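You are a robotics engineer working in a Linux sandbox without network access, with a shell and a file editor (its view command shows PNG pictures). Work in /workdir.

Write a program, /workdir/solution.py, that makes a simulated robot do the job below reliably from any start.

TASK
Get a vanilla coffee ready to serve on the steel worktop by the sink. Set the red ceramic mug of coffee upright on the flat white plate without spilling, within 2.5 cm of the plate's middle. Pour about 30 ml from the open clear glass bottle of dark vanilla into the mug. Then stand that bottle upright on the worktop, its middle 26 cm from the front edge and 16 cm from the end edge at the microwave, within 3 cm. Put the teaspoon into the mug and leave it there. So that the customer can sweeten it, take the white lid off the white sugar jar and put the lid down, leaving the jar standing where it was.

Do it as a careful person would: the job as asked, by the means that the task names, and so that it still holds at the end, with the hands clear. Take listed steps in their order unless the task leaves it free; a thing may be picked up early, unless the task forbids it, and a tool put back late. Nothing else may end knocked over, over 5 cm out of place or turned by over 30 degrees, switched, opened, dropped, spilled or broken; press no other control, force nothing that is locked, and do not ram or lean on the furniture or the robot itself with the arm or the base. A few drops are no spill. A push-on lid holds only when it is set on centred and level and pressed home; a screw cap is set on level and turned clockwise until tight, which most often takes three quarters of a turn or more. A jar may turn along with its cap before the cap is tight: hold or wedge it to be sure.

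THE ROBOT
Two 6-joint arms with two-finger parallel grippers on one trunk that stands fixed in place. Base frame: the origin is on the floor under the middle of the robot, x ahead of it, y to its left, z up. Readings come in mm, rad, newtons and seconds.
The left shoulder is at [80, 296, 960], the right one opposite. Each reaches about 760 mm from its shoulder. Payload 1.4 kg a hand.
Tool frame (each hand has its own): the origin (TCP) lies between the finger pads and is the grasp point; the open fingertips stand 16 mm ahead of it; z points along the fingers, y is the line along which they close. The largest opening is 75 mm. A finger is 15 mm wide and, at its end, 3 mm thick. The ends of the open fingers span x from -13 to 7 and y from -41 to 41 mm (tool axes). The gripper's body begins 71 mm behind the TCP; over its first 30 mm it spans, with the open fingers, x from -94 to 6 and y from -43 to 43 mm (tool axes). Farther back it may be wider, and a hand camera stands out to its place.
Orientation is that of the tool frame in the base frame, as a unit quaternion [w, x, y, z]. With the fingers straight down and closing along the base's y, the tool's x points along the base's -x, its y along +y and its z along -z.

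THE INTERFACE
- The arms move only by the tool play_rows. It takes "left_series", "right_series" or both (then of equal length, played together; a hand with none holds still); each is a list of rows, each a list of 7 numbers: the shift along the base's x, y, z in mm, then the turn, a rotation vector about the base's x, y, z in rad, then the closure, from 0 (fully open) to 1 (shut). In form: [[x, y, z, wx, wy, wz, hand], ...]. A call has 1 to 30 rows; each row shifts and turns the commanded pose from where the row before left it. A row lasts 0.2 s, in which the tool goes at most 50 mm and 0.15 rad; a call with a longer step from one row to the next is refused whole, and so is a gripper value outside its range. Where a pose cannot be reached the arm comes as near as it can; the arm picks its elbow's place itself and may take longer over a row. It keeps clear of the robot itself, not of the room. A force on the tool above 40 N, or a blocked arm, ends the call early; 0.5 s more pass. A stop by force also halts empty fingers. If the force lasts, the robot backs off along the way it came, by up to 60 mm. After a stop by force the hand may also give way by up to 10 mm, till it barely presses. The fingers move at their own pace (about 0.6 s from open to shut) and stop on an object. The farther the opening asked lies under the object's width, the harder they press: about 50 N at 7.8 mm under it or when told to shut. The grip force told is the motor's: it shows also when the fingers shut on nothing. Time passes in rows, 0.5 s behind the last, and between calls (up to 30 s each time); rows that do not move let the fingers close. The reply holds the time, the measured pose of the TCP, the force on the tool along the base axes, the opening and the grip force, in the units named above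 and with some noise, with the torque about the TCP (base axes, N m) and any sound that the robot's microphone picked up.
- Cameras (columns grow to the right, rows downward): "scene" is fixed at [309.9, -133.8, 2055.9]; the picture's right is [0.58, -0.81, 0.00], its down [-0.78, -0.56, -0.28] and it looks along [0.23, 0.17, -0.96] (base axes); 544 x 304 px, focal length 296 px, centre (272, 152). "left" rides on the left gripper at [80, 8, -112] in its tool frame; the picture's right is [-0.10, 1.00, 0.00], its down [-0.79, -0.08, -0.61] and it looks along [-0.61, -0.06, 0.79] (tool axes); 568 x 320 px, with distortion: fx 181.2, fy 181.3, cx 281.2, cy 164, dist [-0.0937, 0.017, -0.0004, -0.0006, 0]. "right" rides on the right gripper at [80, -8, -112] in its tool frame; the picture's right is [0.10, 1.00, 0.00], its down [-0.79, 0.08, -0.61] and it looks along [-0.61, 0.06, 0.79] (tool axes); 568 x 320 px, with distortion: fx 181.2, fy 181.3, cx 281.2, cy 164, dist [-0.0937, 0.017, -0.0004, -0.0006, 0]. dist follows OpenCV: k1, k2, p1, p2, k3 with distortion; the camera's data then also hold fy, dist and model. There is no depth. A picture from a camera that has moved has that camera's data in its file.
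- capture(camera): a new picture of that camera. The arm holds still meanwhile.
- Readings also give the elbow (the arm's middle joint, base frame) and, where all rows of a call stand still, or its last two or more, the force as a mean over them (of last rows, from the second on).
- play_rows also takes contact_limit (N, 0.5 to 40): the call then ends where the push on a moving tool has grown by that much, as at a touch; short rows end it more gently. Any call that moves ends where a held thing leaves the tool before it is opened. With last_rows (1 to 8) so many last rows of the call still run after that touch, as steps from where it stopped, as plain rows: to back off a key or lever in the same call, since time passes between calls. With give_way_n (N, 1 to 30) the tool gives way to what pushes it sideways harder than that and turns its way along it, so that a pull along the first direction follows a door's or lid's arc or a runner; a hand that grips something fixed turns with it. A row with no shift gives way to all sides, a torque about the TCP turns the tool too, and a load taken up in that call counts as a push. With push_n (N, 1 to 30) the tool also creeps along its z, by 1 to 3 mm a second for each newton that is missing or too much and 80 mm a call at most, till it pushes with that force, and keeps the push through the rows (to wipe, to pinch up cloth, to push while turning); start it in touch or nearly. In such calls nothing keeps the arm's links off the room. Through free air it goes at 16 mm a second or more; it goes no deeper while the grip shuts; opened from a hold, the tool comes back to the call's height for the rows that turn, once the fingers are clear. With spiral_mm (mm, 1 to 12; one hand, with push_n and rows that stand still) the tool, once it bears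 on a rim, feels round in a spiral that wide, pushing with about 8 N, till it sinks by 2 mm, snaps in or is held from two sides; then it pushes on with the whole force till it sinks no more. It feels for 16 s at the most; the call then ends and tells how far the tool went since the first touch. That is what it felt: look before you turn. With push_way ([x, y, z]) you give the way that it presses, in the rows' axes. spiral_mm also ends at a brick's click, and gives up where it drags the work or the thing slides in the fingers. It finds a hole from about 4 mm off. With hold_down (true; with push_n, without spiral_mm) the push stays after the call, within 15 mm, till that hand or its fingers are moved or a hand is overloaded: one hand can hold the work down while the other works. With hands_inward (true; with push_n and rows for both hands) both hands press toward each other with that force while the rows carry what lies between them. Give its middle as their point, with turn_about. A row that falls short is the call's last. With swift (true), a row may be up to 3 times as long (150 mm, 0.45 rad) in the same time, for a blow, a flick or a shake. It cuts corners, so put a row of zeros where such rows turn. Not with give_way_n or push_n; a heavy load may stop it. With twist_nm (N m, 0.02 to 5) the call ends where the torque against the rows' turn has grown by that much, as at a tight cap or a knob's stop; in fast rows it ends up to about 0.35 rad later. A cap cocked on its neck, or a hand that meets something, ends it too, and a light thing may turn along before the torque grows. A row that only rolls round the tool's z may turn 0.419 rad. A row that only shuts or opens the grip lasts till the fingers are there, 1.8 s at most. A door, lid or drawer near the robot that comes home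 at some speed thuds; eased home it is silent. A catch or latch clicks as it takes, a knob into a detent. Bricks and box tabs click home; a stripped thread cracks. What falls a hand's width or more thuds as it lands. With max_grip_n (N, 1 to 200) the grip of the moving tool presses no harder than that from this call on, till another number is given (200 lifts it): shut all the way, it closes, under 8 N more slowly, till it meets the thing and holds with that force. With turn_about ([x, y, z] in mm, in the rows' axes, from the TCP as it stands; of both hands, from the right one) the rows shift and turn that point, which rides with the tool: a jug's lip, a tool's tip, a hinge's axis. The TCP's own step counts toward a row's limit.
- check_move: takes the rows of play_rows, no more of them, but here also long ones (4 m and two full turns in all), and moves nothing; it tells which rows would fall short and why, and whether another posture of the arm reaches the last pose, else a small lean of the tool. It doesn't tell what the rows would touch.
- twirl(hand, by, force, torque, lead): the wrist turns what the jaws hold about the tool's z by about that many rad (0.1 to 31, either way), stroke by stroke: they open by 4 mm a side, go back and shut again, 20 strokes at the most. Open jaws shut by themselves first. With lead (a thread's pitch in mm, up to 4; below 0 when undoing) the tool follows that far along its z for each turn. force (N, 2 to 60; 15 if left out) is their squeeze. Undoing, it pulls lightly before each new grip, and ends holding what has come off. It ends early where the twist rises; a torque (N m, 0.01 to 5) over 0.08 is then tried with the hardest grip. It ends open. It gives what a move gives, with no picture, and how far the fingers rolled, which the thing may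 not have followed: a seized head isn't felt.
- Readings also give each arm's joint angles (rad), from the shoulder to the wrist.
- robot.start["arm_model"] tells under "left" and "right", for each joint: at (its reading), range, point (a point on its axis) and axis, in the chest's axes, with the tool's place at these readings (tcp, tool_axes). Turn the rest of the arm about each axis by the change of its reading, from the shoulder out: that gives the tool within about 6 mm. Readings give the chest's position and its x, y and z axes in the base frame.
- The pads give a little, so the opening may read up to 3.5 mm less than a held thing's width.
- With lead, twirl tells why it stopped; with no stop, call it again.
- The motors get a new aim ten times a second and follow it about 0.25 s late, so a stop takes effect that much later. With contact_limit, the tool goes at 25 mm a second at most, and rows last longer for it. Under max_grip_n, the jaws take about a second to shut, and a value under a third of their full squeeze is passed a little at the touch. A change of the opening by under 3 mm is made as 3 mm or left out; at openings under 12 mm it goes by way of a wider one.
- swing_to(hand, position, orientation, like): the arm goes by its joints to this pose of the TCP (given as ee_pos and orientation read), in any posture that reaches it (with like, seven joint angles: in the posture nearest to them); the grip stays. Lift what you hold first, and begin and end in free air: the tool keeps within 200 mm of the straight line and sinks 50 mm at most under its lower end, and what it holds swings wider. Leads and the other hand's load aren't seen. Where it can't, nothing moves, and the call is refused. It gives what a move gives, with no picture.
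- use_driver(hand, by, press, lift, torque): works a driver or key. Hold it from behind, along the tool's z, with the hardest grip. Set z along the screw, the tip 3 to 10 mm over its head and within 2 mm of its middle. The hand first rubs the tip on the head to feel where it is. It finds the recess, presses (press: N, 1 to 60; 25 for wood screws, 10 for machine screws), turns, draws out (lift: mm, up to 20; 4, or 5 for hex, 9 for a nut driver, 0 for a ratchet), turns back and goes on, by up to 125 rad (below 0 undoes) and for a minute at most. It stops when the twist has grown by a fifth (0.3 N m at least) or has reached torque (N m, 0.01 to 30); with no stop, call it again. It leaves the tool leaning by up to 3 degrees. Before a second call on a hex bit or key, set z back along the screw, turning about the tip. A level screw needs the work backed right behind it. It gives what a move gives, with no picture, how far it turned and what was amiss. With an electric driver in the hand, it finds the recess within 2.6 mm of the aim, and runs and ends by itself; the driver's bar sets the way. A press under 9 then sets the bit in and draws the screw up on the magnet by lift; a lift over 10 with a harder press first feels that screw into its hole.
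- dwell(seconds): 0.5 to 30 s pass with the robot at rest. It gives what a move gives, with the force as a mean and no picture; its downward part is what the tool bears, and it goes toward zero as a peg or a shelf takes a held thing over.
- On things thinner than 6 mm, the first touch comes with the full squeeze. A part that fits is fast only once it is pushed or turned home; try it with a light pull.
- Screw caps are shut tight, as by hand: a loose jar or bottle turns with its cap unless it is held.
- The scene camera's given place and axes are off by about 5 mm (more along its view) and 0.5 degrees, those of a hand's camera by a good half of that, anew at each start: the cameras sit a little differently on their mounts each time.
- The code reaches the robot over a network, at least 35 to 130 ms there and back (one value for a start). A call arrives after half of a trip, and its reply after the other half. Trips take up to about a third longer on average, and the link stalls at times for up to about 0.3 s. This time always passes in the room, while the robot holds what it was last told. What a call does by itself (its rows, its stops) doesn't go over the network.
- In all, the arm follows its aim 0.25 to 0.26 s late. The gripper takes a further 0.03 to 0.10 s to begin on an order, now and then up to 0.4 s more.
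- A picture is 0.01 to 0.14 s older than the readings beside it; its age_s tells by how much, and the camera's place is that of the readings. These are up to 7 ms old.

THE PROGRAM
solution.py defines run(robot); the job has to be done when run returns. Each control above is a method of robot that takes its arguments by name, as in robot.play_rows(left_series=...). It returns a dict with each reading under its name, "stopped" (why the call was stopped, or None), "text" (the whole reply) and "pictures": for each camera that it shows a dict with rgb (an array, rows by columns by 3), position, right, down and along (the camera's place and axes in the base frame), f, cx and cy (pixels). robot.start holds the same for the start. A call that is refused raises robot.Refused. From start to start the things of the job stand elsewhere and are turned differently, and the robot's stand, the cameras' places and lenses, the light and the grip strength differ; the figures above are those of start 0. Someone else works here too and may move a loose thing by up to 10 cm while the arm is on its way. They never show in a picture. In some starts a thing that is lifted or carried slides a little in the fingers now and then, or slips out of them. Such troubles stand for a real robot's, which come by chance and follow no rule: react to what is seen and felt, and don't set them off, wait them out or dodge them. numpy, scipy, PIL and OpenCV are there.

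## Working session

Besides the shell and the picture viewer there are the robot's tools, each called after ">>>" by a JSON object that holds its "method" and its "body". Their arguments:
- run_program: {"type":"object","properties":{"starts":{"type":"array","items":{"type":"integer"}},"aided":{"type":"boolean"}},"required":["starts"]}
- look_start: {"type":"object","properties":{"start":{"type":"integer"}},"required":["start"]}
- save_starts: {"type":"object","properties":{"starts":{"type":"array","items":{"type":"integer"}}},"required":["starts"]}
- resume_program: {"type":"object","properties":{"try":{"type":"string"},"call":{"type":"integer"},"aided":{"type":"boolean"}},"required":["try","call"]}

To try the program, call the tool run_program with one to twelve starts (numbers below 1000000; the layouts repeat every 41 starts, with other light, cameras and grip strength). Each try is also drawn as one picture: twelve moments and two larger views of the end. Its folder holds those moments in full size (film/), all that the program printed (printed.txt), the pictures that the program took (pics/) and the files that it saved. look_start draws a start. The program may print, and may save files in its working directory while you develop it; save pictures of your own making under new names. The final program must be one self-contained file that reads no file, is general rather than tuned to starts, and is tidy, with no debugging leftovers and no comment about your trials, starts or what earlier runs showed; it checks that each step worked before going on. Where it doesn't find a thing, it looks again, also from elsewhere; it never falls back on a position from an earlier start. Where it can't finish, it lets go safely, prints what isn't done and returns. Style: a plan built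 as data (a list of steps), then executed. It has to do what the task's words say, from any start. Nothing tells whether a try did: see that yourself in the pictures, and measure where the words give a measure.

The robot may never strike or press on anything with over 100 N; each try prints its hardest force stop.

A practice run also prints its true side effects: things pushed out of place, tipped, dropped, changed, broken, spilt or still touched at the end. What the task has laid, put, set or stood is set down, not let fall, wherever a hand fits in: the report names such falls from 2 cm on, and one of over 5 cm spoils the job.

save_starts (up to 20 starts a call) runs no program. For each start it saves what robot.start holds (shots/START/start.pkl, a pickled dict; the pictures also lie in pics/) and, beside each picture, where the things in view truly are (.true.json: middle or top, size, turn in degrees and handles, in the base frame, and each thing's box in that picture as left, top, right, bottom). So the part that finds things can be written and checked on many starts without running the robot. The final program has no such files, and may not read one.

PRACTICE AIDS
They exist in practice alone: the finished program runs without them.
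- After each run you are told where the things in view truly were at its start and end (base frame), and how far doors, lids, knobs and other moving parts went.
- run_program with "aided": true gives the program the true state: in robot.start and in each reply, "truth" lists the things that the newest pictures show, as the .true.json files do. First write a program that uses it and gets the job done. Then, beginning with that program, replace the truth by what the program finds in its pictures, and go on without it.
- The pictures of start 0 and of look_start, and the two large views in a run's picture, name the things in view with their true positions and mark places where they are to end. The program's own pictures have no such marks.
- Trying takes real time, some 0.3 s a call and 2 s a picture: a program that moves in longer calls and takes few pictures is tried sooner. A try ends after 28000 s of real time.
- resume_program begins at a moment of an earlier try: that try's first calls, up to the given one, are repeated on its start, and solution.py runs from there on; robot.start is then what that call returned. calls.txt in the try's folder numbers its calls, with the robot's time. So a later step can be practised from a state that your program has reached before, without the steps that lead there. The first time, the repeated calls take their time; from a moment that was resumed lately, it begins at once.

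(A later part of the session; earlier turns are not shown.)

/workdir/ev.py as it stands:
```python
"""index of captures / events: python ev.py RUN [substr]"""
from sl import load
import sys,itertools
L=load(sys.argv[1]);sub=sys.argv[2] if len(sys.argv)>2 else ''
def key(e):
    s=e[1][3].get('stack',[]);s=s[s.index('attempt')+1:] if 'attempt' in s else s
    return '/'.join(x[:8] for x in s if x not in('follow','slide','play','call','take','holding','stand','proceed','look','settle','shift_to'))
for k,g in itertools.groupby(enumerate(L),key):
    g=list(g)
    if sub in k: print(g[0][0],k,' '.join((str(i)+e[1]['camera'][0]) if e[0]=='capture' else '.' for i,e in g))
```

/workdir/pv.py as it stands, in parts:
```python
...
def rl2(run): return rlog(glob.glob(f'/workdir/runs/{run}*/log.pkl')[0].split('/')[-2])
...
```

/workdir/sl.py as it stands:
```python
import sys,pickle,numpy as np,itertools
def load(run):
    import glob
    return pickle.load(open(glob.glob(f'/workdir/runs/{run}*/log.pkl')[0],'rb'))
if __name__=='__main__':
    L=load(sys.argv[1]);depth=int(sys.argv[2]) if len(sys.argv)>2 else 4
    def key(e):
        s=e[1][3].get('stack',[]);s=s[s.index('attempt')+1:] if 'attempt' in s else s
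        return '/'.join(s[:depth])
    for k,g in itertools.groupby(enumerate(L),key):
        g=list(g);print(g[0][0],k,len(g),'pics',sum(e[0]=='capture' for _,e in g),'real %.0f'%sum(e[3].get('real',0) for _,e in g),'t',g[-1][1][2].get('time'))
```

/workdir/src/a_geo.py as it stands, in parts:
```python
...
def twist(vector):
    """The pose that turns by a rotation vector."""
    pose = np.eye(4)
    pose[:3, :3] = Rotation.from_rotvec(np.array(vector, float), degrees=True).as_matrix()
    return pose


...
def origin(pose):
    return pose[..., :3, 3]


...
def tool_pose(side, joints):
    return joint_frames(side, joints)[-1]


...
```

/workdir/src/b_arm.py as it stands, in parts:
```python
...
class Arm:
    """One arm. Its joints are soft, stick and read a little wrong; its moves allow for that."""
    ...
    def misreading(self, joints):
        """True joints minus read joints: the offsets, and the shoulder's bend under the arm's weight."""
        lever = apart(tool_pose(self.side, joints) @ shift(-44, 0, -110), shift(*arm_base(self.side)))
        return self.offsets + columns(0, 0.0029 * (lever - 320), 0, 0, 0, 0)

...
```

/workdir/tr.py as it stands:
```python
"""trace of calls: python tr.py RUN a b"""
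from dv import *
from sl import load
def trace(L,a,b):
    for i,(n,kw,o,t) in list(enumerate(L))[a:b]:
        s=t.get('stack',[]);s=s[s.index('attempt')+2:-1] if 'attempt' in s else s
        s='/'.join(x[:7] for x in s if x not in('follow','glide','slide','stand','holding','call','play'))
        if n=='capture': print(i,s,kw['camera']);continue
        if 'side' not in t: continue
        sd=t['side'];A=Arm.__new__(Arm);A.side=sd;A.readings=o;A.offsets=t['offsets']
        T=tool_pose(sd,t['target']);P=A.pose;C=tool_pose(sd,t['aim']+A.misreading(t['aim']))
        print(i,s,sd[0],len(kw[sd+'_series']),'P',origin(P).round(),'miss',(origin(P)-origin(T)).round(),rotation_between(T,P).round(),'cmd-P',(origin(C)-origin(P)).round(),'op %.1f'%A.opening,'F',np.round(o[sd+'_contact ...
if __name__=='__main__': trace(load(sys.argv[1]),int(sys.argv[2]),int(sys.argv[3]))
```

>>> {"method": "run_program", "body": {"starts": [132,112,124,86,111,109,116,92]}}

```text
start 132: the program ran to its end; ended at 467 s after 292 calls; force stops 0; side effects: none; picture: runs/019_start132/film.png
truly, at the start (base frame, mm): mug middle [523.0, -282.0, 957.0], turned 90.0 degrees; side plate middle [611.0, -90.0, 920.0], turned 90.0 degrees; vanilla bottle middle [818.0, 141.0, 987.0], turned 18.0 degrees; left back counter worktop top [612.0, -27.0, 910.0], turned -90.0 degrees; teaspoon middle [367.0, -164.0, 917.0], turned 19.0 degrees; sugar jar middle [565.0, 76.0, 978.0], turned -159.0 degrees; brown vanilla cap middle [450.0, 280.0, 918.0], turned 90.0 degrees; microwave power dial middle [480.0, 497.0, 1045.0], turned to 180.0 degrees (shut 0.0, open 180.0); microwave timer dial middle [480.0, 497.0, 948.0], turned to 0.0 degrees (shut 0.0, open 300.0);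 white sugar lid middle [565.0, 76.0, 1044.0], turned -159.0 degrees
truly, at the end (base frame, mm): mug middle [604.0, -79.0, 964.0], turned 116.0 degrees; side plate middle [611.0, -90.0, 920.0], turned 90.0 degrees; vanilla bottle middle [568.0, 191.0, 987.0], turned 17.0 degrees; left back counter worktop top [612.0, -27.0, 910.0], turned -90.0 degrees; teaspoon middle [624.0, -84.0, 984.0], turned -151.0 degrees; sugar jar middle [566.0, 79.0, 978.0], turned -159.0 degrees; microwave power dial middle [480.0, 497.0, 1045.0], turned to 180.0 degrees (shut 0.0, open 180.0); brown vanilla cap middle [450.0, 280.0, 918.0], turned 90.0 degrees; white sugar lid middle [437.0, 199.0, 925.0], turned -32.0 degrees; microwave timer dial middle [480.0, 497.0, 948.0], turned to 0.0 degrees (shut 0.0, open 300.0)
truly, parts that move: microwave power dial turns from 0 (shut) to 180 (open) degrees: 180 at the start, 180 to 180 on the way, 180 at the end; microwave timer dial turns from 0 (shut) to 300 (open) degrees: 0 at the start, 0 to 0 on the way, 0 at the end; washing-up liquid pump slides from 0 (shut) to 14 (open) mm: -0 at the start, -0 to -0 on the way, -0 at the end
Trouble (pour 30 ml of vanilla into the mug): something has been moved
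Trouble (pour 30 ml of vanilla into the mug): something has been moved
All is done.
calls 293 real 1664 cpu 88

start 112: the program ran to its end; ended at 400 s after 243 calls; force stops 0; side effects: none; picture: runs/019_start112/film.png
truly, at the start (base frame, mm): mug middle [659.0, -382.0, 957.0], turned 90.0 degrees; side plate middle [560.0, -154.0, 920.0], turned 104.0 degrees; vanilla bottle middle [757.0, 4.0, 987.0], turned 175.0 degrees; left back counter worktop top [662.0, -77.0, 910.0], turned -90.0 degrees; teaspoon middle [377.0, -171.0, 917.0], turned -83.0 degrees; sugar jar middle [567.0, 60.0, 978.0], turned -103.0 degrees; brown vanilla cap middle [500.0, 230.0, 918.0], turned 90.0 degrees; microwave timer dial middle [530.0, 446.0, 948.0], turned to 0.0 degrees (shut 0.0, open 300.0); white sugar lid middle [567.0, 60.0, 1044.0], turned -103.0 degrees; back counter cupboard door middle [401.0, -22.0, 515.0], turned to 0.0 degrees (shut 0.0, open 94.0)
truly, at the end (base frame, mm): mug middle [559.0, -141.0, 964.0], turned 118.0 degrees; side plate middle [560.0, -154.0, 920.0], turned 104.0 degrees; vanilla bottle middle [609.0, 134.0, 987.0], turned 128.0 degrees; left back counter worktop top [662.0, -77.0, 910.0], turned -90.0 degrees; teaspoon middle [585.0, -150.0, 985.0], turned -167.0 degrees; sugar jar middle [566.0, 58.0, 978.0], turned -100.0 degrees; microwave power dial middle [530.0, 446.0, 1045.0], turned to 180.0 degrees (shut 0.0, open 180.0); brown vanilla cap middle [500.0, 230.0, 918.0], turned 90.0 degrees; white sugar lid middle [409.0, -91.0, 925.0], turned 117.0 degrees; microwave timer dial middle [530.0, 446.0, 948.0], turned to 0.0 degrees (shut 0.0, open 300.0)
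truly, parts that move: microwave timer dial turns from 0 (shut) to 300 (open) degrees: 0 at the start, 0 to 0 on the way, 0 at the end; back counter cupboard door turns from 0 (shut) to 94 (open) degrees: 0 at the start, 0 to 0 on the way, 0 at the end; microwave power dial turns from 0 (shut) to 180 (open) degrees: 180 at the start, 180 to 180 on the way, 180 at the end; washing-up liquid pump slides from 0 (shut) to 14 (open) mm: -0 at the start, -0 to -0 on the way, -0 at the end; tap spout turns from 0 (shut) to 60 (open) degrees: 0 at the start, 0 to 0 on the way, 0 at the end; microwave door turns from 0 (shut) to 100 (open) degrees: 0 at the start, 0 to 0 on the way, 0 at the end
All is done.
calls 244 real 1457 cpu 71

start 124: the program ran to its end; ended at 516 s after 303 calls; force stops 0; side effects: none; picture: runs/019_start124/film.png
truly, at the start (base frame, mm): mug middle [536.0, -268.0, 957.0], turned 90.0 degrees; side plate middle [530.0, -42.0, 920.0], turned 90.0 degrees; vanilla bottle middle [669.0, 230.0, 987.0], turned 53.0 degrees; left back counter worktop top [612.0, -27.0, 910.0], turned -90.0 degrees; teaspoon middle [346.0, -144.0, 917.0], turned -101.0 degrees; sugar jar middle [463.0, 185.0, 978.0], turned 46.0 degrees; brown vanilla cap middle [450.0, 280.0, 918.0], turned 90.0 degrees; white sugar lid middle [463.0, 185.0, 1044.0], turned 46.0 degrees; microwave power dial middle [480.0, 497.0, 1045.0], turned to 180.0 degrees (shut 0.0, open 180.0); microwave timer dial middle [480.0, 497.0, 948.0], turned to 0.0 degrees (shut 0.0, open 300.0)
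truly, at the end (base frame, mm): mug middle [527.0, -35.0, 964.0], turned 98.0 degrees; side plate middle [530.0, -42.0, 920.0], turned 90.0 degrees; vanilla bottle middle [549.0, 190.0, 987.0], turned 65.0 degrees; left back counter worktop top [612.0, -27.0, 910.0], turned -90.0 degrees; teaspoon middle [546.0, -46.0, 985.0], turned -148.0 degrees; sugar jar middle [464.0, 181.0, 978.0], turned 58.0 degrees; white sugar lid middle [357.0, 223.0, 925.0], turned 172.0 degrees; microwave power dial middle [480.0, 497.0, 1045.0], turned to 180.0 degrees (shut 0.0, open 180.0); brown vanilla cap middle [450.0, 280.0, 918.0], turned 90.0 degrees; microwave timer dial middle [480.0, 497.0, 948.0], turned to 0.0 degrees (shut 0.0, open 300.0)
truly, parts that move: microwave power dial turns from 0 (shut) to 180 (open) degrees: 180 at the start, 180 to 180 on the way, 180 at the end; microwave timer dial turns from 0 (shut) to 300 (open) degrees: 0 at the start, 0 to 0 on the way, 0 at the end; washing-up liquid pump slides from 0 (shut) to 14 (open) mm: -0 at the start, -0 to -0 on the way, -0 at the end
Trouble (put the teaspoon into the mug): no hand can take the spoon
Trouble (put the teaspoon into the mug): no hand can take the spoon
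Trouble (put the teaspoon into the mug): no hand can take the spoon
Trouble (put the teaspoon into the mug): no hand can take the spoon
Trouble (put the teaspoon into the mug): no hand can take the spoon
Not done: put the teaspoon into the mug
calls 304 real 1839 cpu 151

start 86: the program ran to its end; ended at 508 s after 330 calls; force stops 0; side effects: none; picture: runs/019_start86/film.png
truly, at the start (base frame, mm): mug middle [566.0, -180.0, 957.0], turned 90.0 degrees; side plate middle [680.0, 16.0, 920.0], turned 90.0 degrees; vanilla bottle middle [765.0, 177.0, 987.0], turned 63.0 degrees; left back counter worktop top [762.0, 123.0, 910.0], turned -90.0 degrees; teaspoon middle [534.0, -10.0, 917.0], turned -87.0 degrees; sugar jar middle [577.0, 259.0, 978.0], turned 117.0 degrees; brown vanilla cap middle [600.0, 430.0, 918.0], turned 90.0 degrees; white sugar lid middle [577.0, 259.0, 1044.0], turned 117.0 degrees; back counter cupboard door middle [501.0, 178.0, 515.0], turned to 0.0 degrees (shut 0.0, open 94.0); microwave timer dial middle [630.0, 647.0, 948.0], turned to 0.0 degrees (shut 0.0, open 300.0)
truly, at the end (base frame, mm): mug middle [666.0, 19.0, 964.0], turned -176.0 degrees; side plate middle [680.0, 16.0, 920.0], turned 90.0 degrees; vanilla bottle middle [710.0, 334.0, 987.0], turned 56.0 degrees; left back counter worktop top [762.0, 123.0, 910.0], turned -90.0 degrees; teaspoon middle [699.0, 2.0, 988.0], turned 148.0 degrees; sugar jar middle [577.0, 255.0, 978.0], turned 111.0 degrees; white sugar lid middle [515.0, -159.0, 925.0], turned -34.0 degrees
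truly, parts that move: back counter cupboard door turns from 0 (shut) to 94 (open) degrees: 0 at the start, 0 to 0 on the way, 0 at the end; microwave timer dial turns from 0 (shut) to 300 (open) degrees: 0 at the start, 0 to 0 on the way, 0 at the end; washing-up liquid pump slides from 0 (shut) to 14 (open) mm: -0 at the start, -0 to -0 on the way, -0 at the end; microwave power dial turns from 0 (shut) to 180 (open) degrees: 180 at the start, 180 to 180 on the way, 180 at the end
Trouble (put the teaspoon into the mug): the left arm was stopped: stopped in row 6 (left hand): the held thing left the tool; the commanded pose is now the measured one
All is done.
calls 331 real 1837 cpu 72

start 111: the program ran to its end; ended at 599 s after 340 calls; force stops 0; side effects: none; picture: runs/019_start111/film.png
truly, at the start (base frame, mm): mug middle [533.0, -275.0, 957.0], turned 90.0 degrees; side plate middle [698.0, -47.0, 920.0], turned 88.0 degrees; vanilla bottle middle [662.0, 146.0, 987.0], turned -17.0 degrees; left back counter worktop top [662.0, 23.0, 910.0], turned -90.0 degrees; teaspoon middle [490.0, -66.0, 917.0], turned 43.0 degrees; sugar jar middle [491.0, 88.0, 978.0], turned -41.0 degrees; brown vanilla cap middle [500.0, 330.0, 918.0], turned 90.0 degrees; white sugar lid middle [491.0, 88.0, 1044.0], turned -41.0 degrees; microwave timer dial middle [530.0, 547.0, 948.0], turned to 0.0 degrees (shut 0.0, open 300.0); back counter cupboard door middle [401.0, 78.0, 515.0], turned to 0.0 degrees (shut 0.0, open 94.0)
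truly, at the end (base frame, mm): mug middle [687.0, -51.0, 964.0], turned -158.0 degrees; side plate middle [698.0, -47.0, 920.0], turned 88.0 degrees; vanilla bottle middle [611.0, 229.0, 987.0], turned 31.0 degrees; left back counter worktop top [662.0, 23.0, 910.0], turned -90.0 degrees; teaspoon middle [728.0, -50.0, 989.0], turned 158.0 degrees; sugar jar middle [492.0, 88.0, 978.0], turned -41.0 degrees; white sugar lid middle [408.0, 125.0, 925.0], turned 13.0 degrees; brown vanilla cap middle [500.0, 330.0, 918.0], turned 90.0 degrees; microwave power dial middle [530.0, 547.0, 1045.0], turned to 180.0 degrees (shut 0.0, open 180.0); microwave timer dial middle [530.0, 547.0, 948.0], turned to 0.0 degrees (shut 0.0, open 300.0)
truly, parts that move: microwave timer dial turns from 0 (shut) to 300 (open) degrees: 0 at the start, 0 to 0 on the way, 0 at the end; back counter cupboard door turns from 0 (shut) to 94 (open) degrees: 0 at the start, 0 to 0 on the way, 0 at the end; microwave power dial turns from 0 (shut) to 180 (open) degrees: 180 at the start, 180 to 180 on the way, 180 at the end; washing-up liquid pump slides from 0 (shut) to 14 (open) mm: -0 at the start, -0 to -0 on the way, -0 at the end
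Trouble (set the mug on the plate): the right arm was stopped: stopped in row 1 (right hand): the held thing left the tool; the commanded pose is now the measured one
Trouble (set the mug on the plate): the right arm was stopped: stopped in row 21 (right hand): the held thing left the tool; the commanded pose is now the measured one
Trouble (pour 30 ml of vanilla into the mug): the right arm was stopped: stopped in row 5 (right hand): the held thing left the tool; the commanded pose is now the measured one
Trouble (pour 30 ml of vanilla into the mug): the bottle has left the fingers
All is done.
calls 341 real 2110 cpu 145

start 109: the program ran to its end; ended at 458 s after 291 calls; force stops 0; side effects: none; picture: runs/019_start109/film.png
truly, at the start (base frame, mm): mug middle [620.0, -439.0, 957.0], turned 90.0 degrees; side plate middle [613.0, -190.0, 920.0], turned 90.0 degrees; vanilla bottle middle [790.0, 46.0, 987.0], turned -100.0 degrees; left back counter worktop top [612.0, -128.0, 910.0], turned -90.0 degrees; teaspoon middle [395.0, -260.0, 917.0], turned 150.0 degrees; sugar jar middle [438.0, -99.0, 978.0], turned 66.0 degrees; microwave timer dial middle [480.0, 396.0, 948.0], turned to 0.0 degrees (shut 0.0, open 300.0); brown vanilla cap middle [450.0, 180.0, 918.0], turned 90.0 degrees; microwave door middle [508.0, 626.0, 992.0], turned to 0.0 degrees (shut 0.0, open 100.0); white sugar lid middle [438.0, -99.0, 1044.0], turned 66.0 degrees
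truly, at the end (base frame, mm): mug middle [616.0, -180.0, 964.0], turned 116.0 degrees; side plate middle [613.0, -190.0, 920.0], turned 90.0 degrees; vanilla bottle middle [556.0, 88.0, 987.0], turned -82.0 degrees; left back counter worktop top [612.0, -128.0, 910.0], turned -90.0 degrees; teaspoon middle [638.0, -190.0, 984.0], turned -167.0 degrees; sugar jar middle [438.0, -102.0, 978.0], turned 59.0 degrees; microwave power dial middle [480.0, 396.0, 1045.0], turned to 180.0 degrees (shut 0.0, open 180.0); white sugar lid middle [366.0, -168.0, 925.0], turned 6.0 degrees; microwave timer dial middle [480.0, 396.0, 948.0], turned to 0.0 degrees (shut 0.0, open 300.0); brown vanilla cap middle [450.0, 180.0, 918.0], turned 90.0 degrees; microwave door middle [508.0, 626.0, 992.0], turned to 0.0 degrees (shut 0.0, open 100.0)
truly, parts that move: microwave timer dial turns from 0 (shut) to 300 (open) degrees: 0 at the start, 0 to 0 on the way, 0 at the end; microwave door turns from 0 (shut) to 100 (open) degrees: 0 at the start, 0 to 0 on the way, 0 at the end; microwave power dial turns from 0 (shut) to 180 (open) degrees: 180 at the start, 180 to 180 on the way, 180 at the end; washing-up liquid pump slides from 0 (shut) to 14 (open) mm: -0 at the start, -0 to -0 on the way, -0 at the end; tap spout turns from 0 (shut) to 60 (open) degrees: 0 at the start, 0 to 0 on the way, 0 at the end; back counter cupboard door turns from 0 (shut) to 94 (open) degrees: 0 at the start, 0 to 0 on the way, 0 at the end
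Trouble (pour 30 ml of vanilla into the mug): something has been moved
Trouble (pour 30 ml of vanilla into the mug): something has been moved
Trouble (pour 30 ml of vanilla into the mug): something has been moved
All is done.
calls 292 real 1522 cpu 87

start 116: the program ran to its end; ended at 799 s after 462 calls; force stops 0; side effects: vanilla bottle tipped; spilled 12 ml or g; vanilla bottle was dropped, not set down; something was spilt; picture: runs/019_start116/film.png
truly, at the start (base frame, mm): mug middle [583.0, -290.0, 957.0], turned 90.0 degrees; side plate middle [445.0, 15.0, 920.0], turned 86.0 degrees; vanilla bottle middle [680.0, 203.0, 987.0], turned -18.0 degrees; left back counter worktop top [612.0, -27.0, 910.0], turned -90.0 degrees; teaspoon middle [414.0, -237.0, 917.0], turned -163.0 degrees; sugar jar middle [467.0, 198.0, 978.0], turned -17.0 degrees; brown vanilla cap middle [450.0, 280.0, 918.0], turned 90.0 degrees; white sugar lid middle [467.0, 198.0, 1044.0], turned -17.0 degrees; microwave power dial middle [480.0, 497.0, 1045.0], turned to 180.0 degrees (shut 0.0, open 180.0); microwave timer dial middle [480.0, 497.0, 948.0], turned to 0.0 degrees (shut 0.0, open 300.0)
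truly, at the end (base frame, mm): mug middle [440.0, 14.0, 964.0], turned 128.0 degrees; side plate middle [444.0, 6.0, 920.0], turned 89.0 degrees; vanilla bottle middle [386.0, -240.0, 934.0], turned -168.0 degrees; left back counter worktop top [612.0, -27.0, 910.0], turned -90.0 degrees; teaspoon middle [469.0, 9.0, 986.0], turned -134.0 degrees; sugar jar middle [461.0, 146.0, 978.0], turned -35.0 degrees; white sugar lid middle [461.0, 146.0, 1044.0], turned -35.0 degrees; microwave power dial middle [480.0, 497.0, 1045.0], turned to 180.0 degrees (shut 0.0, open 180.0); brown vanilla cap middle [450.0, 280.0, 918.0], turned 90.0 degrees; microwave timer dial middle [480.0, 497.0, 948.0], turned to 0.0 degrees (shut 0.0, open 300.0)
truly, parts that move: microwave power dial turns from 0 (shut) to 180 (open) degrees: 180 at the start, 180 to 180 on the way, 180 at the end; microwave timer dial turns from 0 (shut) to 300 (open) degrees: 0 at the start, 0 to 0 on the way, 0 at the end; washing-up liquid pump slides from 0 (shut) to 14 (open) mm: -0 at the start, -0 to -0 on the way, -0 at the end
Trouble (stand the bottle in its place): the left arm was stopped: stopped in row 13 (left hand): the held thing left the tool; the commanded pose is now the measured one
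Trouble (find the things): not found: bottle, spoon
Trouble (find the things): not found: bottle
Trouble (stand the bottle in its place): the fingers have missed the bottle
Trouble (stand the bottle in its place): the fingers have missed the bottle
Trouble (stand the bottle in its place): the bottle does not show from close by
Trouble (stand the bottle in its place): the bottle does not show from close by
Trouble (stand the bottle in its place): the fingers have missed the bottle
Trouble (take the lid off the sugar jar): the two hands cannot meet at the jar
Trouble (take the lid off the sugar jar): something has been moved
Trouble (take the lid off the sugar jar): the two hands cannot meet at the jar
Trouble (take the lid off the sugar jar): the two hands cannot meet at the jar
Trouble (take the lid off the sugar jar): the two hands cannot meet at the jar
Trouble (take the lid off the sugar jar): the two hands cannot meet at the jar
Not done: stand the bottle in its place; take the lid off the sugar jar; put the lid down
calls 463 real 2647 cpu 248

start 92: the program ran to its end; ended at 391 s after 248 calls; force stops 0; side effects: none; picture: runs/019_start92/film.png
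truly, at the start (base frame, mm): mug middle [646.0, -323.0, 957.0], turned 90.0 degrees; side plate middle [619.0, -140.0, 920.0], turned 90.0 degrees; vanilla bottle middle [794.0, 73.0, 987.0], turned -176.0 degrees; left back counter worktop top [662.0, -77.0, 910.0], turned -90.0 degrees; teaspoon middle [463.0, -331.0, 917.0], turned -74.0 degrees; sugar jar middle [444.0, 3.0, 978.0], turned 0.0 degrees; brown vanilla cap middle [500.0, 230.0, 918.0], turned 90.0 degrees; microwave timer dial middle [530.0, 446.0, 948.0], turned to 0.0 degrees (shut 0.0, open 300.0); white sugar lid middle [444.0, 3.0, 1044.0], turned 0.0 degrees; microwave power dial middle [530.0, 446.0, 1045.0], turned to 180.0 degrees (shut 0.0, open 180.0); back counter cupboard door middle [401.0, -22.0, 515.0], turned to 0.0 degrees (shut 0.0, open 94.0)
truly, at the end (base frame, mm): mug middle [620.0, -127.0, 964.0], turned 117.0 degrees; side plate middle [619.0, -140.0, 920.0], turned 90.0 degrees; vanilla bottle middle [610.0, 144.0, 987.0], turned -161.0 degrees; left back counter worktop top [662.0, -77.0, 910.0], turned -90.0 degrees; teaspoon middle [649.0, -135.0, 988.0], turned -162.0 degrees; sugar jar middle [442.0, 3.0, 978.0], turned -1.0 degrees; microwave power dial middle [530.0, 446.0, 1045.0], turned to 180.0 degrees (shut 0.0, open 180.0); brown vanilla cap middle [500.0, 230.0, 918.0], turned 90.0 degrees; microwave timer dial middle [530.0, 446.0, 948.0], turned to 0.0 degrees (shut 0.0, open 300.0); white sugar lid middle [481.0, 114.0, 925.0], turned 68.0 degrees
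truly, parts that move: microwave timer dial turns from 0 (shut) to 300 (open) degrees: 0 at the start, 0 to 0 on the way, 0 at the end; microwave power dial turns from 0 (shut) to 180 (open) degrees: 180 at the start, 180 to 180 on the way, 180 at the end; back counter cupboard door turns from 0 (shut) to 94 (open) degrees: 0 at the start, 0 to 0 on the way, 0 at the end; tap spout turns from 0 (shut) to 60 (open) degrees: 0 at the start, 0 to 0 on the way, 0 at the end; washing-up liquid pump slides from 0 (shut) to 14 (open) mm: -0 at the start, -0 to -0 on the way, -0 at the end
Trouble (pour 30 ml of vanilla into the mug): the coffee's level does not show
All is done.
calls 249 real 1448 cpu 64
```

```bash
cd /workdir && cat t15.py t16.py; cat > t21.py <<'E'
"""pour log: python t21.py RUN..."""
from pv import *
for run in sys.argv[1:]:
    L=rl2(run);out=[];ts=[]
    for i,(n,kw,o,t) in enumerate(L):
        if n=='capture' and 'dose' in t.get('stack',[]): out.append((i,round(t.get('tilt',0),1),round(t['poured'],1)));ts.append(o.get('time'))
    print(run,out,'final %.1f'%L[-1][3]['poured'],ts[:1],ts[-1:])
E
python t21.py 018_start83 018_start85 018_start90; for r in 83 85 90 91; do python t16.py 018_start$r; done
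```

```text
from pv import *
L=rl2('017');m=L[183][3]['watched'];w,v=state(L,182);t=Thing('mug',m)
for k in range(3):
    t=Thing('mug',shift(*w.sight(t,v))@t.pose);print(origin(t.pose))
m=t.pose;b=coffee_depths(v,m);print(b[::3]);v0=v
for i in range(186,226,2):
    w,v=state(L,i);a=coffee_depths(v,m);print(i,L[i][3]['tilt'],(~np.isnan(a+b)).sum(),'%.1f'%coffee_gain(b,a),(origin(v.pose)-origin(v0.pose))*10,(b-a)[::4] if i>213 else '')
print()
for i in range(186,226,4):
    w,v=state(L,i);v.pose=v0.pose;a=coffee_depths(v,m)
    g=lambda v:np.float32(v.rgb.mean(2)[20:300,190:340])
    print(i,'%.1f'%coffee_gain(b,a),np.array(cv2.phaseCorrelate(np.float32(v0.rgb.mean(2)[200:310,20:130]),np.float32(v.rgb.mean(2)[200:310,20:130]))[0])*10,np.degrees(L[i-1][2]['right_joint angles'])*10)
from pv import *
L=rl2(sys.argv[1])
for i,e in enumerate(L[:-2]):
  if [x[1].get('camera') for x in L[i:i+3]]==['scene','left','right'] and 'review' in e[3]['stack']:
    ix=(i,i+1,i+2);V=[state(L,i)[1] for i in ix];w=state(L,ix[-1])[0];w.views=V
    for v in V: v.camera=w.cameras[v.camera.name]
    if 'mug' not in w.things: continue
    w.recheck(w.things['mug']);sp=w.things.pop('spoon',None);t=time.time();r=[w.spoon_stands_out()];t=time.time()-t
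    for v in V: w.views=[v];r.append(w.spoon_stands_out())
    print(i,sp and not sp.upright,np.round(r,2)*100,'%.2f'%t)
018_start83 [(74, 0, 0.0), (78, 63.0, 0.0), (81, 66.0, np.float64(-1.8)), (84, 69.0, np.float64(-1.1)), (87, 72.0, np.float64(-1.1)), (90, 75.0, np.float64(0.0)), (93, 78.0, np.float64(0.0)), (96, 81.0, np.float64(-0.7)), (99, 84.0, np.float64(0.0)), (102, 87.0, np.float64(-0.7)), (105, 90.0, np.float64(0.4)), (108, 92.2, np.float64(3.9)), (111, 94.5, np.float64(14.0)), (114, np.float64(95.3), np.float64(26.7))] final 34.0 [None] [None]
018_start85 [(96, 0, 0.0), (100, 63.0, 0.0), (103, 66.0, np.float64(0.0)), (106, 69.0, np.float64(-0.4)), (109, 72.0, np.float64(0.4)), (112, 75.0, np.float64(0.0)), (116, 78.0, np.float64(-0.4)), (119, 81.0, np.float64(-0.4)), (122, 84.0, np.float64(-0.4)), (125, 87.0, np.float64(0.0)), (128, 90.0, np.float64(-0.4)), (131, 93.0, np.float64(-0.4)), (134, 96.0, np.float64(1.4)), (137, 98.2, np.float64(17.0))] final 29.2 [None] [None]
018_start90 [(121, 0, 0.0), (125, 63.0, 0.0), (128, 66.0, np.float64(-0.4)), (131, 69.0, np.float64(-0.4)), (134, 72.0, np.float64(-0.4)), (137, 75.0, np.float64(0.4)), (140, 78.0, np.float64(0.4)), (143, 81.0, np.float64(0.0)), (146, 84.0, np.float64(0.0)), (149, 87.0, np.float64(-0.7)), (152, 90.0, np.float64(0.4)), (155, 93.0, np.float64(-0.4)), (158, 95.2, np.float64(4.1)), (161, 97.5, np.float64(19.0))] final 30.2 [None] [None]
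43 False [37. 27. 82. 54.] 0.04
117 False [34. 26. 65. 57.] 0.04
128 False [43. 27. 81. 58.] 0.04
151 False [43. 27. 83. 59.] 0.04
180 True [50. 27. 79. 86.] 0.06
196 True [47. 25. 65. 86.] 0.05
213 True [55. 26. 80. 86.] 0.07
229 True [48. 27. 88. 73.] 0.06
246 True [ 55.  26. 100.  86.] 0.06
263 True [54. 26. 78. 89.] 0.04
281 True [48. 26. 76. 86.] 0.04
284 True [48. 26. 77. 86.] 0.08
287 True [49. 26. 82. 86.] 0.06
290 True [50. 26. 83. 86.] 0.04
293 True [50. 27. 86. 86.] 0.04
296 True [50. 26. 86. 86.] 0.04
299 True [50. 26. 75. 86.] 0.05
42 False [17. 31. 41. 10.] 0.06
69 False [15. 13. 45.  9.] 0.05
140 False [17. 11. 49. 19.] 0.05
151 False [15. 11. 43. 11.] 0.04
179 True [ 64.  32.  63. 100.] 0.04
213 True [59. 35. 71. 71.] 0.07
239 True [40. 32. 45. 57.] 0.07
265 True [39. 33. 49. 71.] 0.04
294 True [50. 33. 71. 57.] 0.05
320 True [40. 33. 57. 71.] 0.07
354 True [ 54.  43. 100.  71.] 0.04
366 True [ 80.  86. 100.  71.] 0.06
369 True [ 81.  88. 100.  71.] 0.08
393 True [76. 85. 86. 71.] 0.06
35 False [34. 34. 43. 71.] 0.07
57 False [23. 67. 18. 14.] 0.04
89 False [10.  8. 29. 10.] 0.04
165 False [ 34.   9. 100.   8.] 0.04
175 False [ 6. 12. 19.  9.] 0.07
198 False [ 8.  9. 23.  9.] 0.07
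231 True [78. 62. 85. 93.] 0.04
261 True [47. 59. 57. 40.] 0.04
292 True [54. 60. 57. 52.] 0.05
327 True [60. 59. 57. 90.] 0.05
340 True [62. 60. 57. 78.] 0.06
343 True [61. 60. 57. 79.] 0.06
362 True [62. 61. 57. 74.] 0.06
41 False [21. 62. 43.  8.] 0.04
57 False [22. 61. 56. 12.] 0.06
73 False [20. 59. 54. 11.] 0.04
89 False [23. 59. 56. 14.] 0.08
105 False [21. 58. 47. 17.] 0.06
121 False [20. 59. 55. 18.] 0.05
136 False [20. 59. 43. 10.] 0.03
152 False [20. 59. 43.  9.] 0.06
178 False [21. 60. 45.  8.] 0.04
200 False [21. 58. 41.  7.] 0.06
212 False [21. 60. 43. 10.] 0.07
246 True [ 59. 100.  43.  59.] 0.06
263 True [ 56. 100.  43.  51.] 0.05
303 True [ 55. 100.  83.   0.] 0.07
315 True [ 33. 100.   0.   0.] 0.04
318 True [ 36. 100.   8.   0.] 0.04
331 True [ 55. 100.  43.  56.] 0.05
```

```bash
cd /workdir && for r in 116 111 86; do echo == $r; python tr.py 019_start$r 0 480 | grep -B3 -A1 STOP | cut -c1-170; done; python - <<'E'
from pv import *
for r in (116,111,86):
    L=rl2('019_start%d'%r)
    for i,(n,kw,o,t) in enumerate(L):
        if o.get('stopped'): print(r,i,o['text'][:420].replace('\n',' | '))
E
```

```text
== 116
141 pick/close_o/shift_t l 5 P [ 356. -136. 1060.] miss [-2.  1. -0.] [-0.  0. -0.] cmd-P [ 2. -4. -1.] op 54.6 F [-4.  6. -5.] pull 0.0 
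142 pick/close_o/grip l 2 P [ 357. -138. 1063.] miss [-1. -2.  3.] [-1. -0. -0.] cmd-P [ 2. -2. -4.] op 21.6 F [-3.  4. -0.] pull 0.0 
143 pick/lift/shift_t l 7 P [ 357. -139. 1087.] miss [ 0. -1.  2.] [-1. -0.  0.] cmd-P [ 3. -6. 11.] op 21.6 F [-3.  5. -6.] pull 2.1 
144 set_dow/lower/carry/proceed l 27 P [ 312.  -25. 1099.] miss [-247. -209.   15.] [ -2.  -2. -33.] cmd-P [ 60. 136.   0.] op 0.0 F [ 0.  1. -0.] pull 2.1 STOP
145 park/let_go/relax l 3 P [ 313.  -25. 1099.] miss [1. 1. 0.] [ 0. -0.  0.] cmd-P [-1. -0.  1.] op 0.0 F [-0. -1. -1.] pull 0.0 
== 111
23 pick/close_o/shift_t r 6 P [ 518. -311.  997.] miss [0. 1. 1.] [-0. -0.  0.] cmd-P [-0. -1. -7.] op 28.4 F [4. 4. 4.] pull 0.0 
24 pick/close_o/grip r 2 P [ 519. -312.  996.] miss [ 2. -0. -0.] [-0. -0.  0.] cmd-P [-1. -0. -6.] op 6.4 F [-1.  1.  2.] pull 0.0 
25 pick/lift/shift_t r 9 P [ 524. -313. 1035.] miss [ 5. -1. 11.] [ 0. -3. -0.] cmd-P [ 7. -3. 10.] op 3.4 F [5. 2. 0.] pull 4.8 
26 pick/lift/settle r 3 P [ 528. -312. 1037.] miss [10. -0. 13.] [ 0. -4. -0.] cmd-P [-4.  2. -7.] op 0.0 F [ 0. -1.  1.] pull 4.8 STOP
27 park/let_go/relax r 3 P [ 529. -312. 1037.] miss [0. 0. 1.] [ 0. -0. -0.] cmd-P [-1. -0.  0.] op 0.0 F [-2. -1. -1.] pull 0.0 
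--
42 pick/close_o/shift_t r 6 P [ 514. -323.  999.] miss [-0. -0.  1.] [-0. -0. -0.] cmd-P [-0. -1. -7.] op 29.0 F [0. 2. 2.] pull 0.0 
43 pick/close_o/grip r 2 P [ 515. -324.  998.] miss [ 0. -1. -0.] [-0. -0.  0.] cmd-P [-1. -0. -6.] op 5.8 F [ 1. -1.  2.] pull 0.0 
44 pick/lift/shift_t r 9 P [ 516. -325. 1030.] miss [ 1. -1.  4.] [-0. -1.  0.] cmd-P [12. -1. 19.] op 5.8 F [-5. -0. -7.] pull 4.8 
45 set_dow/lower/carry/proceed r 23 P [ 514. -315. 1051.] miss [ 28. -30.  25.] [  3.  -5. -52.] cmd-P [-4.  1.  3.] op 0.0 F [-0. -0. -1.] pull 4.8 STOP
46 park/let_go/relax r 3 P [ 514. -314. 1051.] miss [0. 0. 0.] [ 0. -0.  0.] cmd-P [-0. -0.  1.] op 0.0 F [-0.  1. -0.] pull 0.0 
--
115 pick/close_o/shift_t r 5 P [479. 182. 995.] miss [-0. -1. -1.] [-0.  0.  0.] cmd-P [ 3.  1. -4.] op 75.0 F [-3. -5. -0.] pull 0.0 
116 pick/close_o/grip r 2 P [479. 183. 996.] miss [0. 0. 0.] [-0.  0.  0.] cmd-P [ 3. -0. -4.] op 47.2 F [-4. -5.  0.] pull 0.0 
117 pick/lift/shift_t r 7 P [ 465.  186. 1016.] miss [ 0.  2. -2.] [ 0. -0.  0.] cmd-P [ 0. -1. 31.] op 47.2 F [ 0. -1. -4.] pull 2.1 
118 carry/proceed r 17 P [ 434.  166. 1038.] miss [-137.  255.   -4.] [  4.  -1. -19.] cmd-P [  -4. -117.    0.] op 34.2 F [ 0. -0. -0.] pull 2.1 STOP
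119 look scene
== 86
199 pick/close_o/touch_d/shift_t l 6 P [531.  25. 923.] miss [-1.  0. -0.] [0. 0. 0.] cmd-P [ 1. -1. -3.] op 29.6 F [-10.   4.  -3.] pull 0.0 
200 pick/close_o/touch_d/shift_t l 3 P [532.  26. 922.] miss [0. 1. 8.] [-0. -0.  0.] cmd-P [ -1.  -1. -13.] op 29.6 F [ 7. -1.  6.] pull 0.0 
201 pick/close_o/grip l 2 P [531.  24. 921.] miss [-1. -1.  8.] [-1.  0.  0.] cmd-P [  0.   1. -13.] op 6.7 F [3. 1. 4.] pull 0.0 
202 pick/lift/shift_t l 6 P [532.  25. 951.] miss [1. 1. 1.] [-0. -0. -0.] cmd-P [1. 0. 7.] op 0.0 F [-1. -0. -2.] pull 0.2 STOP
203 park/let_go/relax l 3 P [532.  25. 950.] miss [-0.  0. -0.] [0. 0. 0.] cmd-P [ 0. -0.  1.] op 0.0 F [-1. -0. -1.] pull 0.0 
116 144 time: 215.3 | left_ee_pos: [311.7, -12.2, 1092.0] | left_orientation: [0.359, 0.373, 0.845, -0.136] | left_contact_force: [0.3, 0.7, -0.4] | left_ft_torque: [-0.01, -0.01, 0.0] | left_opening: 0.0 | left_finger_force: 36.6 | left_joint angles: [0.932, 0.002, 0.0, 1.534, 0.824, 1.679, 0.056] | left_elbow: [71.9, 283.9, 1224.0] | right_ee_pos: [230.1, -323.0, 1170.4] | right_orientation: [0.405, 0.04, 0.912, 0.043] | right_contact_force: [0
111 26 time: 47.5 | left_ee_pos: [229.6, 326.1, 1165.2] | left_orientation: [0.396, -0.041, 0.917, -0.037] | left_contact_force: [-0.3, -0.7, -0.9] | left_ft_torque: [0.01, 0.04, 0.01] | left_opening: 75.0 | left_finger_force: 0.1 | left_joint angles: [-0.436, -0.614, 0.0, 1.581, 1.417, 1.225, -0.208] | left_elbow: [-60.0, 244.1, 1175.8] | right_ee_pos: [515.3, -312.3, 1034.6] | right_orientation: [0.316, 0.42, 0.838, -0.148] | right_contact_for
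111 45 time: 77.0 | left_ee_pos: [229.6, 326.1, 1165.3] | left_orientation: [0.396, -0.041, 0.917, -0.037] | left_contact_force: [-0.9, 0.2, 0.0] | left_ft_torque: [0.03, 0.03, 0.03] | left_opening: 75.0 | left_finger_force: 0.1 | left_joint angles: [-0.436, -0.614, 0.0, 1.581, 1.417, 1.225, -0.208] | left_elbow: [-60.0, 244.1, 1175.8] | right_ee_pos: [500.8, -313.1, 1043.3] | right_orientation: [0.363, 0.02, 0.932, 0.004] | right_contact_force:
111 118 time: 225.4 | left_ee_pos: [219.3, 318.6, 1162.3] | left_orientation: [0.383, -0.046, 0.921, -0.047] | left_contact_force: [-0.5, 0.5, 0.1] | left_ft_torque: [0.02, 0.0, -0.01] | left_opening: 74.8 | left_finger_force: 0.0 | left_joint angles: [-0.421, -0.627, 0.0, 1.578, 1.461, 1.227, -0.19] | left_elbow: [-63.0, 245.0, 1174.0] | right_ee_pos: [429.9, 160.8, 1036.6] | right_orientation: [0.646, 0.035, 0.763, -0.01] | right_contact_force:
86 202 time: 294.6 | left_ee_pos: [531.9, 27.3, 953.2] | left_orientation: [0.301, 0.632, 0.662, -0.268] | left_contact_force: [-1.2, -0.1, -2.5] | left_ft_torque: [0.0, -0.07, 0.03] | left_opening: 0.0 | left_finger_force: 39.3 | left_joint angles: [0.372, 0.824, 0.0, 0.887, 0.984, 0.845, -0.981] | left_elbow: [259.0, 222.8, 1138.8] | right_ee_pos: [229.4, -319.6, 1168.7] | right_orientation: [0.405, 0.028, 0.912, 0.052] | right_contact_force: 
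```

View /workdir/runs/019_start116/film.png

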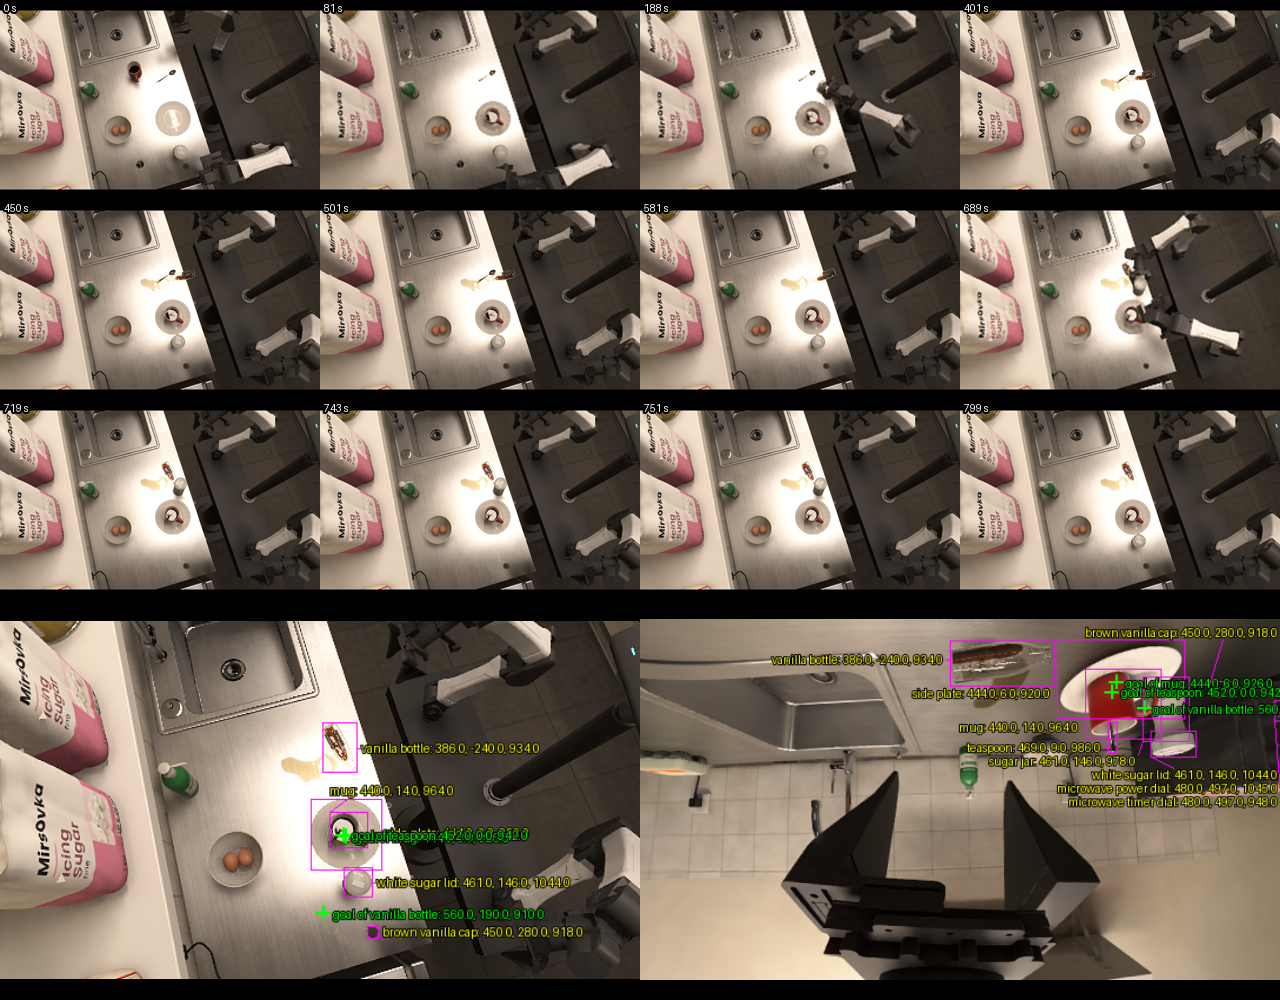

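```bash
cd /workdir && python ev.py 019_start116 | sed -n '1,200p' | awk '$1>112 && $1<160' | cut -c1-120; python tr.py 019_start116 118 146 | cut -c1-160; python - <<'E'
from pv import *
L=rl2('019_start116');n,kw,o,t=L[144]
A=Arm.__new__(Arm);A.side='left';A.offsets=t['offsets']
P=tool_pose('left',t['before']+A.misreading(t['before']));R=np.array(kw['left_series'])
G=inv(t['grasp'])
for k,r in enumerate(R[:16]):
    Q=twist(np.degrees(r[3:6]))@P;Q[:3,3]=origin(P)+r[:3];P=Q;print(k+1,origin(P@G).round(),end=' ')
print({k:origin(v[0]).round() for k,v in t['things'].items()},t['corner'])
E
```

```text
120 review/park/travel .
121 review 121s 122l 123r
124 stand_bo/put_asid/set_down/lower/carry .
125 stand_bo/put_asid/set_down/lower/touch_do . .
127 stand_bo/put_asid/set_down/let_go/relax .
128 stand_bo/put_asid/set_down/let_go/grip .
129 stand_bo/put_asid/set_down/let_go .
130 stand_bo/put_asid/review/park/travel .
131 stand_bo/put_asid/review 131s 132l 133r
134 stand_bo/pick/close_on/travel . 135l . 137l . 139l
140 stand_bo/pick/close_on . .
142 stand_bo/pick/close_on/grip .
143 stand_bo/pick/lift .
144 stand_bo/set_down/lower/carry .
145 review/park/let_go/relax .
146 review/park/let_go/grip .
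147 review/park/let_go .
148 review/park/travel .
149 review 149s 150l 151r
152 survey 152s 153l 154r . 156l . 158l . . 161r . 163r . . 166l . 168l . . 171r . 173r . 175s 176l 177r . 179l . 181l .
118 dose right
119 dose l 28 P [ 353.  -15. 1028.] miss [1. 1. 3.] [-0. -0.  0.] cmd-P [ 1. -4. 17.] op 47.6 F [ 2. -2.  1.] pull 2.1 
120 park/travel/proceed r 22 P [ 226. -325. 1170.] miss [-1. -0.  4.] [-0. -1.  0.] cmd-P [-2.  2. -3.] op 75.0 F [ 0. -1.  5.] pull 0.0 
121 look scene
122 look left
123 look right
124 put_asi/set_dow/lower/carry/proceed l 11 P [ 360. -138.  998.] miss [3. 0. 1.] [-0. -0.  0.] cmd-P [ 1. -9. 17.] op 47.6 F [-3.  4. -2.] pull 2.1 
125 put_asi/set_dow/lower/touch_d/shift_t l 5 P [ 358. -141.  979.] miss [ 0. -3.  4.] [-0. -0. -0.] cmd-P [ 1. -3.  6.] op 47.6 F [ 1. -1.  2.] pull 2.1 
126 put_asi/set_dow/lower/touch_d/shift_t l 6 P [ 359. -142.  978.] miss [ 1. -4. 13.] [-2. -1. -0.] cmd-P [ -5.   5. -24.] op 47.6 F [0. 0. 4.] pull 0.0 
127 put_asi/set_dow/let_go/relax l 4 P [ 360. -142.  980.] miss [1. 0. 1.] [-0.  0.  0.] cmd-P [-1. -3. 10.] op 47.6 F [-1.  1. -2.] pull 0.0 
128 put_asi/set_dow/let_go/grip l 2 P [ 359. -142.  980.] miss [0. 0. 2.] [-0.  0.  0.] cmd-P [-0. -3.  9.] op 74.5 F [ 1. -2. -0.] pull 0.0 
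129 put_asi/set_dow/let_go/shift_t l 8 P [325. -87. 992.] miss [1. 0. 3.] [-1. -0.  0.] cmd-P [-2.  3. -1.] op 74.5 F [ 1. -3.  0.] pull 0.0 
130 put_asi/review/park/travel/proceed l 20 P [ 225.  326. 1166.] miss [-2.  1.  1.] [ 0. -1.  0.] cmd-P [-1. -2.  3.] op 74.5 F [ 3. -2. -2.] pull 0.0 
131 put_asi/review/look scene
132 put_asi/review/look left
133 put_asi/review/look right
134 pick/close_o/travel/proceed l 12 P [ 375.   55. 1112.] miss [-1. -5. -3.] [ 1.  0. -0.] cmd-P [ 2. -1.  0.] op 54.6 F [-6.  4. -5.] pull 0.0 
135 pick/close_o/travel/proceed/look left
136 pick/close_o/travel/proceed l 5 P [ 355.  -24. 1085.] miss [ 2.  0. -1.] [ 0.  0. -0.] cmd-P [-0. -4. -0.] op 54.6 F [-2.  5. -4.] pull 0.0 
137 pick/close_o/travel/proceed/look left
138 pick/close_o/travel/proceed l 5 P [ 336. -111. 1098.] miss [-2. -2.  1.] [-0.  0. -0.] cmd-P [-0. -2. -2.] op 54.6 F [-1.  1. -0.] pull 0.0 
139 pick/close_o/travel/proceed/look left
140 pick/close_o/shift_t l 5 P [ 348. -120. 1076.] miss [-1.  1. -2.] [0. 0. 0.] cmd-P [ 3. -1. -6.] op 54.6 F [ 3. -4.  5.] pull 0.0 
141 pick/close_o/shift_t l 5 P [ 356. -136. 1060.] miss [-2.  1. -0.] [-0.  0. -0.] cmd-P [ 2. -4. -1.] op 54.6 F [-4.  6. -5.] pull 0.0 
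142 pick/close_o/grip l 2 P [ 357. -138. 1063.] miss [-1. -2.  3.] [-1. -0. -0.] cmd-P [ 2. -2. -4.] op 21.6 F [-3.  4. -0.] pull 0.0 
143 pick/lift/shift_t l 7 P [ 357. -139. 1087.] miss [ 0. -1.  2.] [-1. -0.  0.] cmd-P [ 3. -6. 11.] op 21.6 F [-3.  5. -6.] pull 2.1 
144 set_dow/lower/carry/proceed l 27 P [ 312.  -25. 1099.] miss [-247. -209.   15.] [ -2.  -2. -33.] cmd-P [ 60. 136.   0.] op 0.0 F [ 0.  1. -0.] pull 2.1 STOP
145 park/let_go/relax l 3 P [ 313.  -25. 1099.] miss [1. 1. 0.] [ 0. -0.  0.] cmd-P [-1. -0.  1.] op 0.0 F [-0. -1. -1.] pull 0.0 
1 [ 368. -151.  953.] 2 [ 367. -143.  953.] 3 [ 364. -136.  953.] 4 [ 361. -128.  952.] 5 [ 357. -119.  951.] 6 [ 353. -109.  951.] 7 [349. -99. 950.] 8 [344. -88. 949.] 9 [339. -75. 948.] 10 [334. -62. 947.] 11 [328. -48. 947.] 12 [324. -35. 945.] 13 [323. -26. 946.] 14 [323. -17. 947.] 15 [323.  -8. 948.] 16 [322.   2. 948.] {'plate': array([450.,   7., 910.]), 'soap': array([ 855., -263.,  910.]), 'jar': array([472., 191., 910.]), 'bowl': array([754., -12., 910.]), 'spoon': array([ 373., -261.,  910.]), 'cap': array([455., 271., 910.]), 'mug': array([456.,  -1., 919.])} [306. 342.]
```

```bash
cd /workdir && python pv.py 019_start116 3 0.9 131 137 139 -149 -150 -151
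```

```text
(no output)
```

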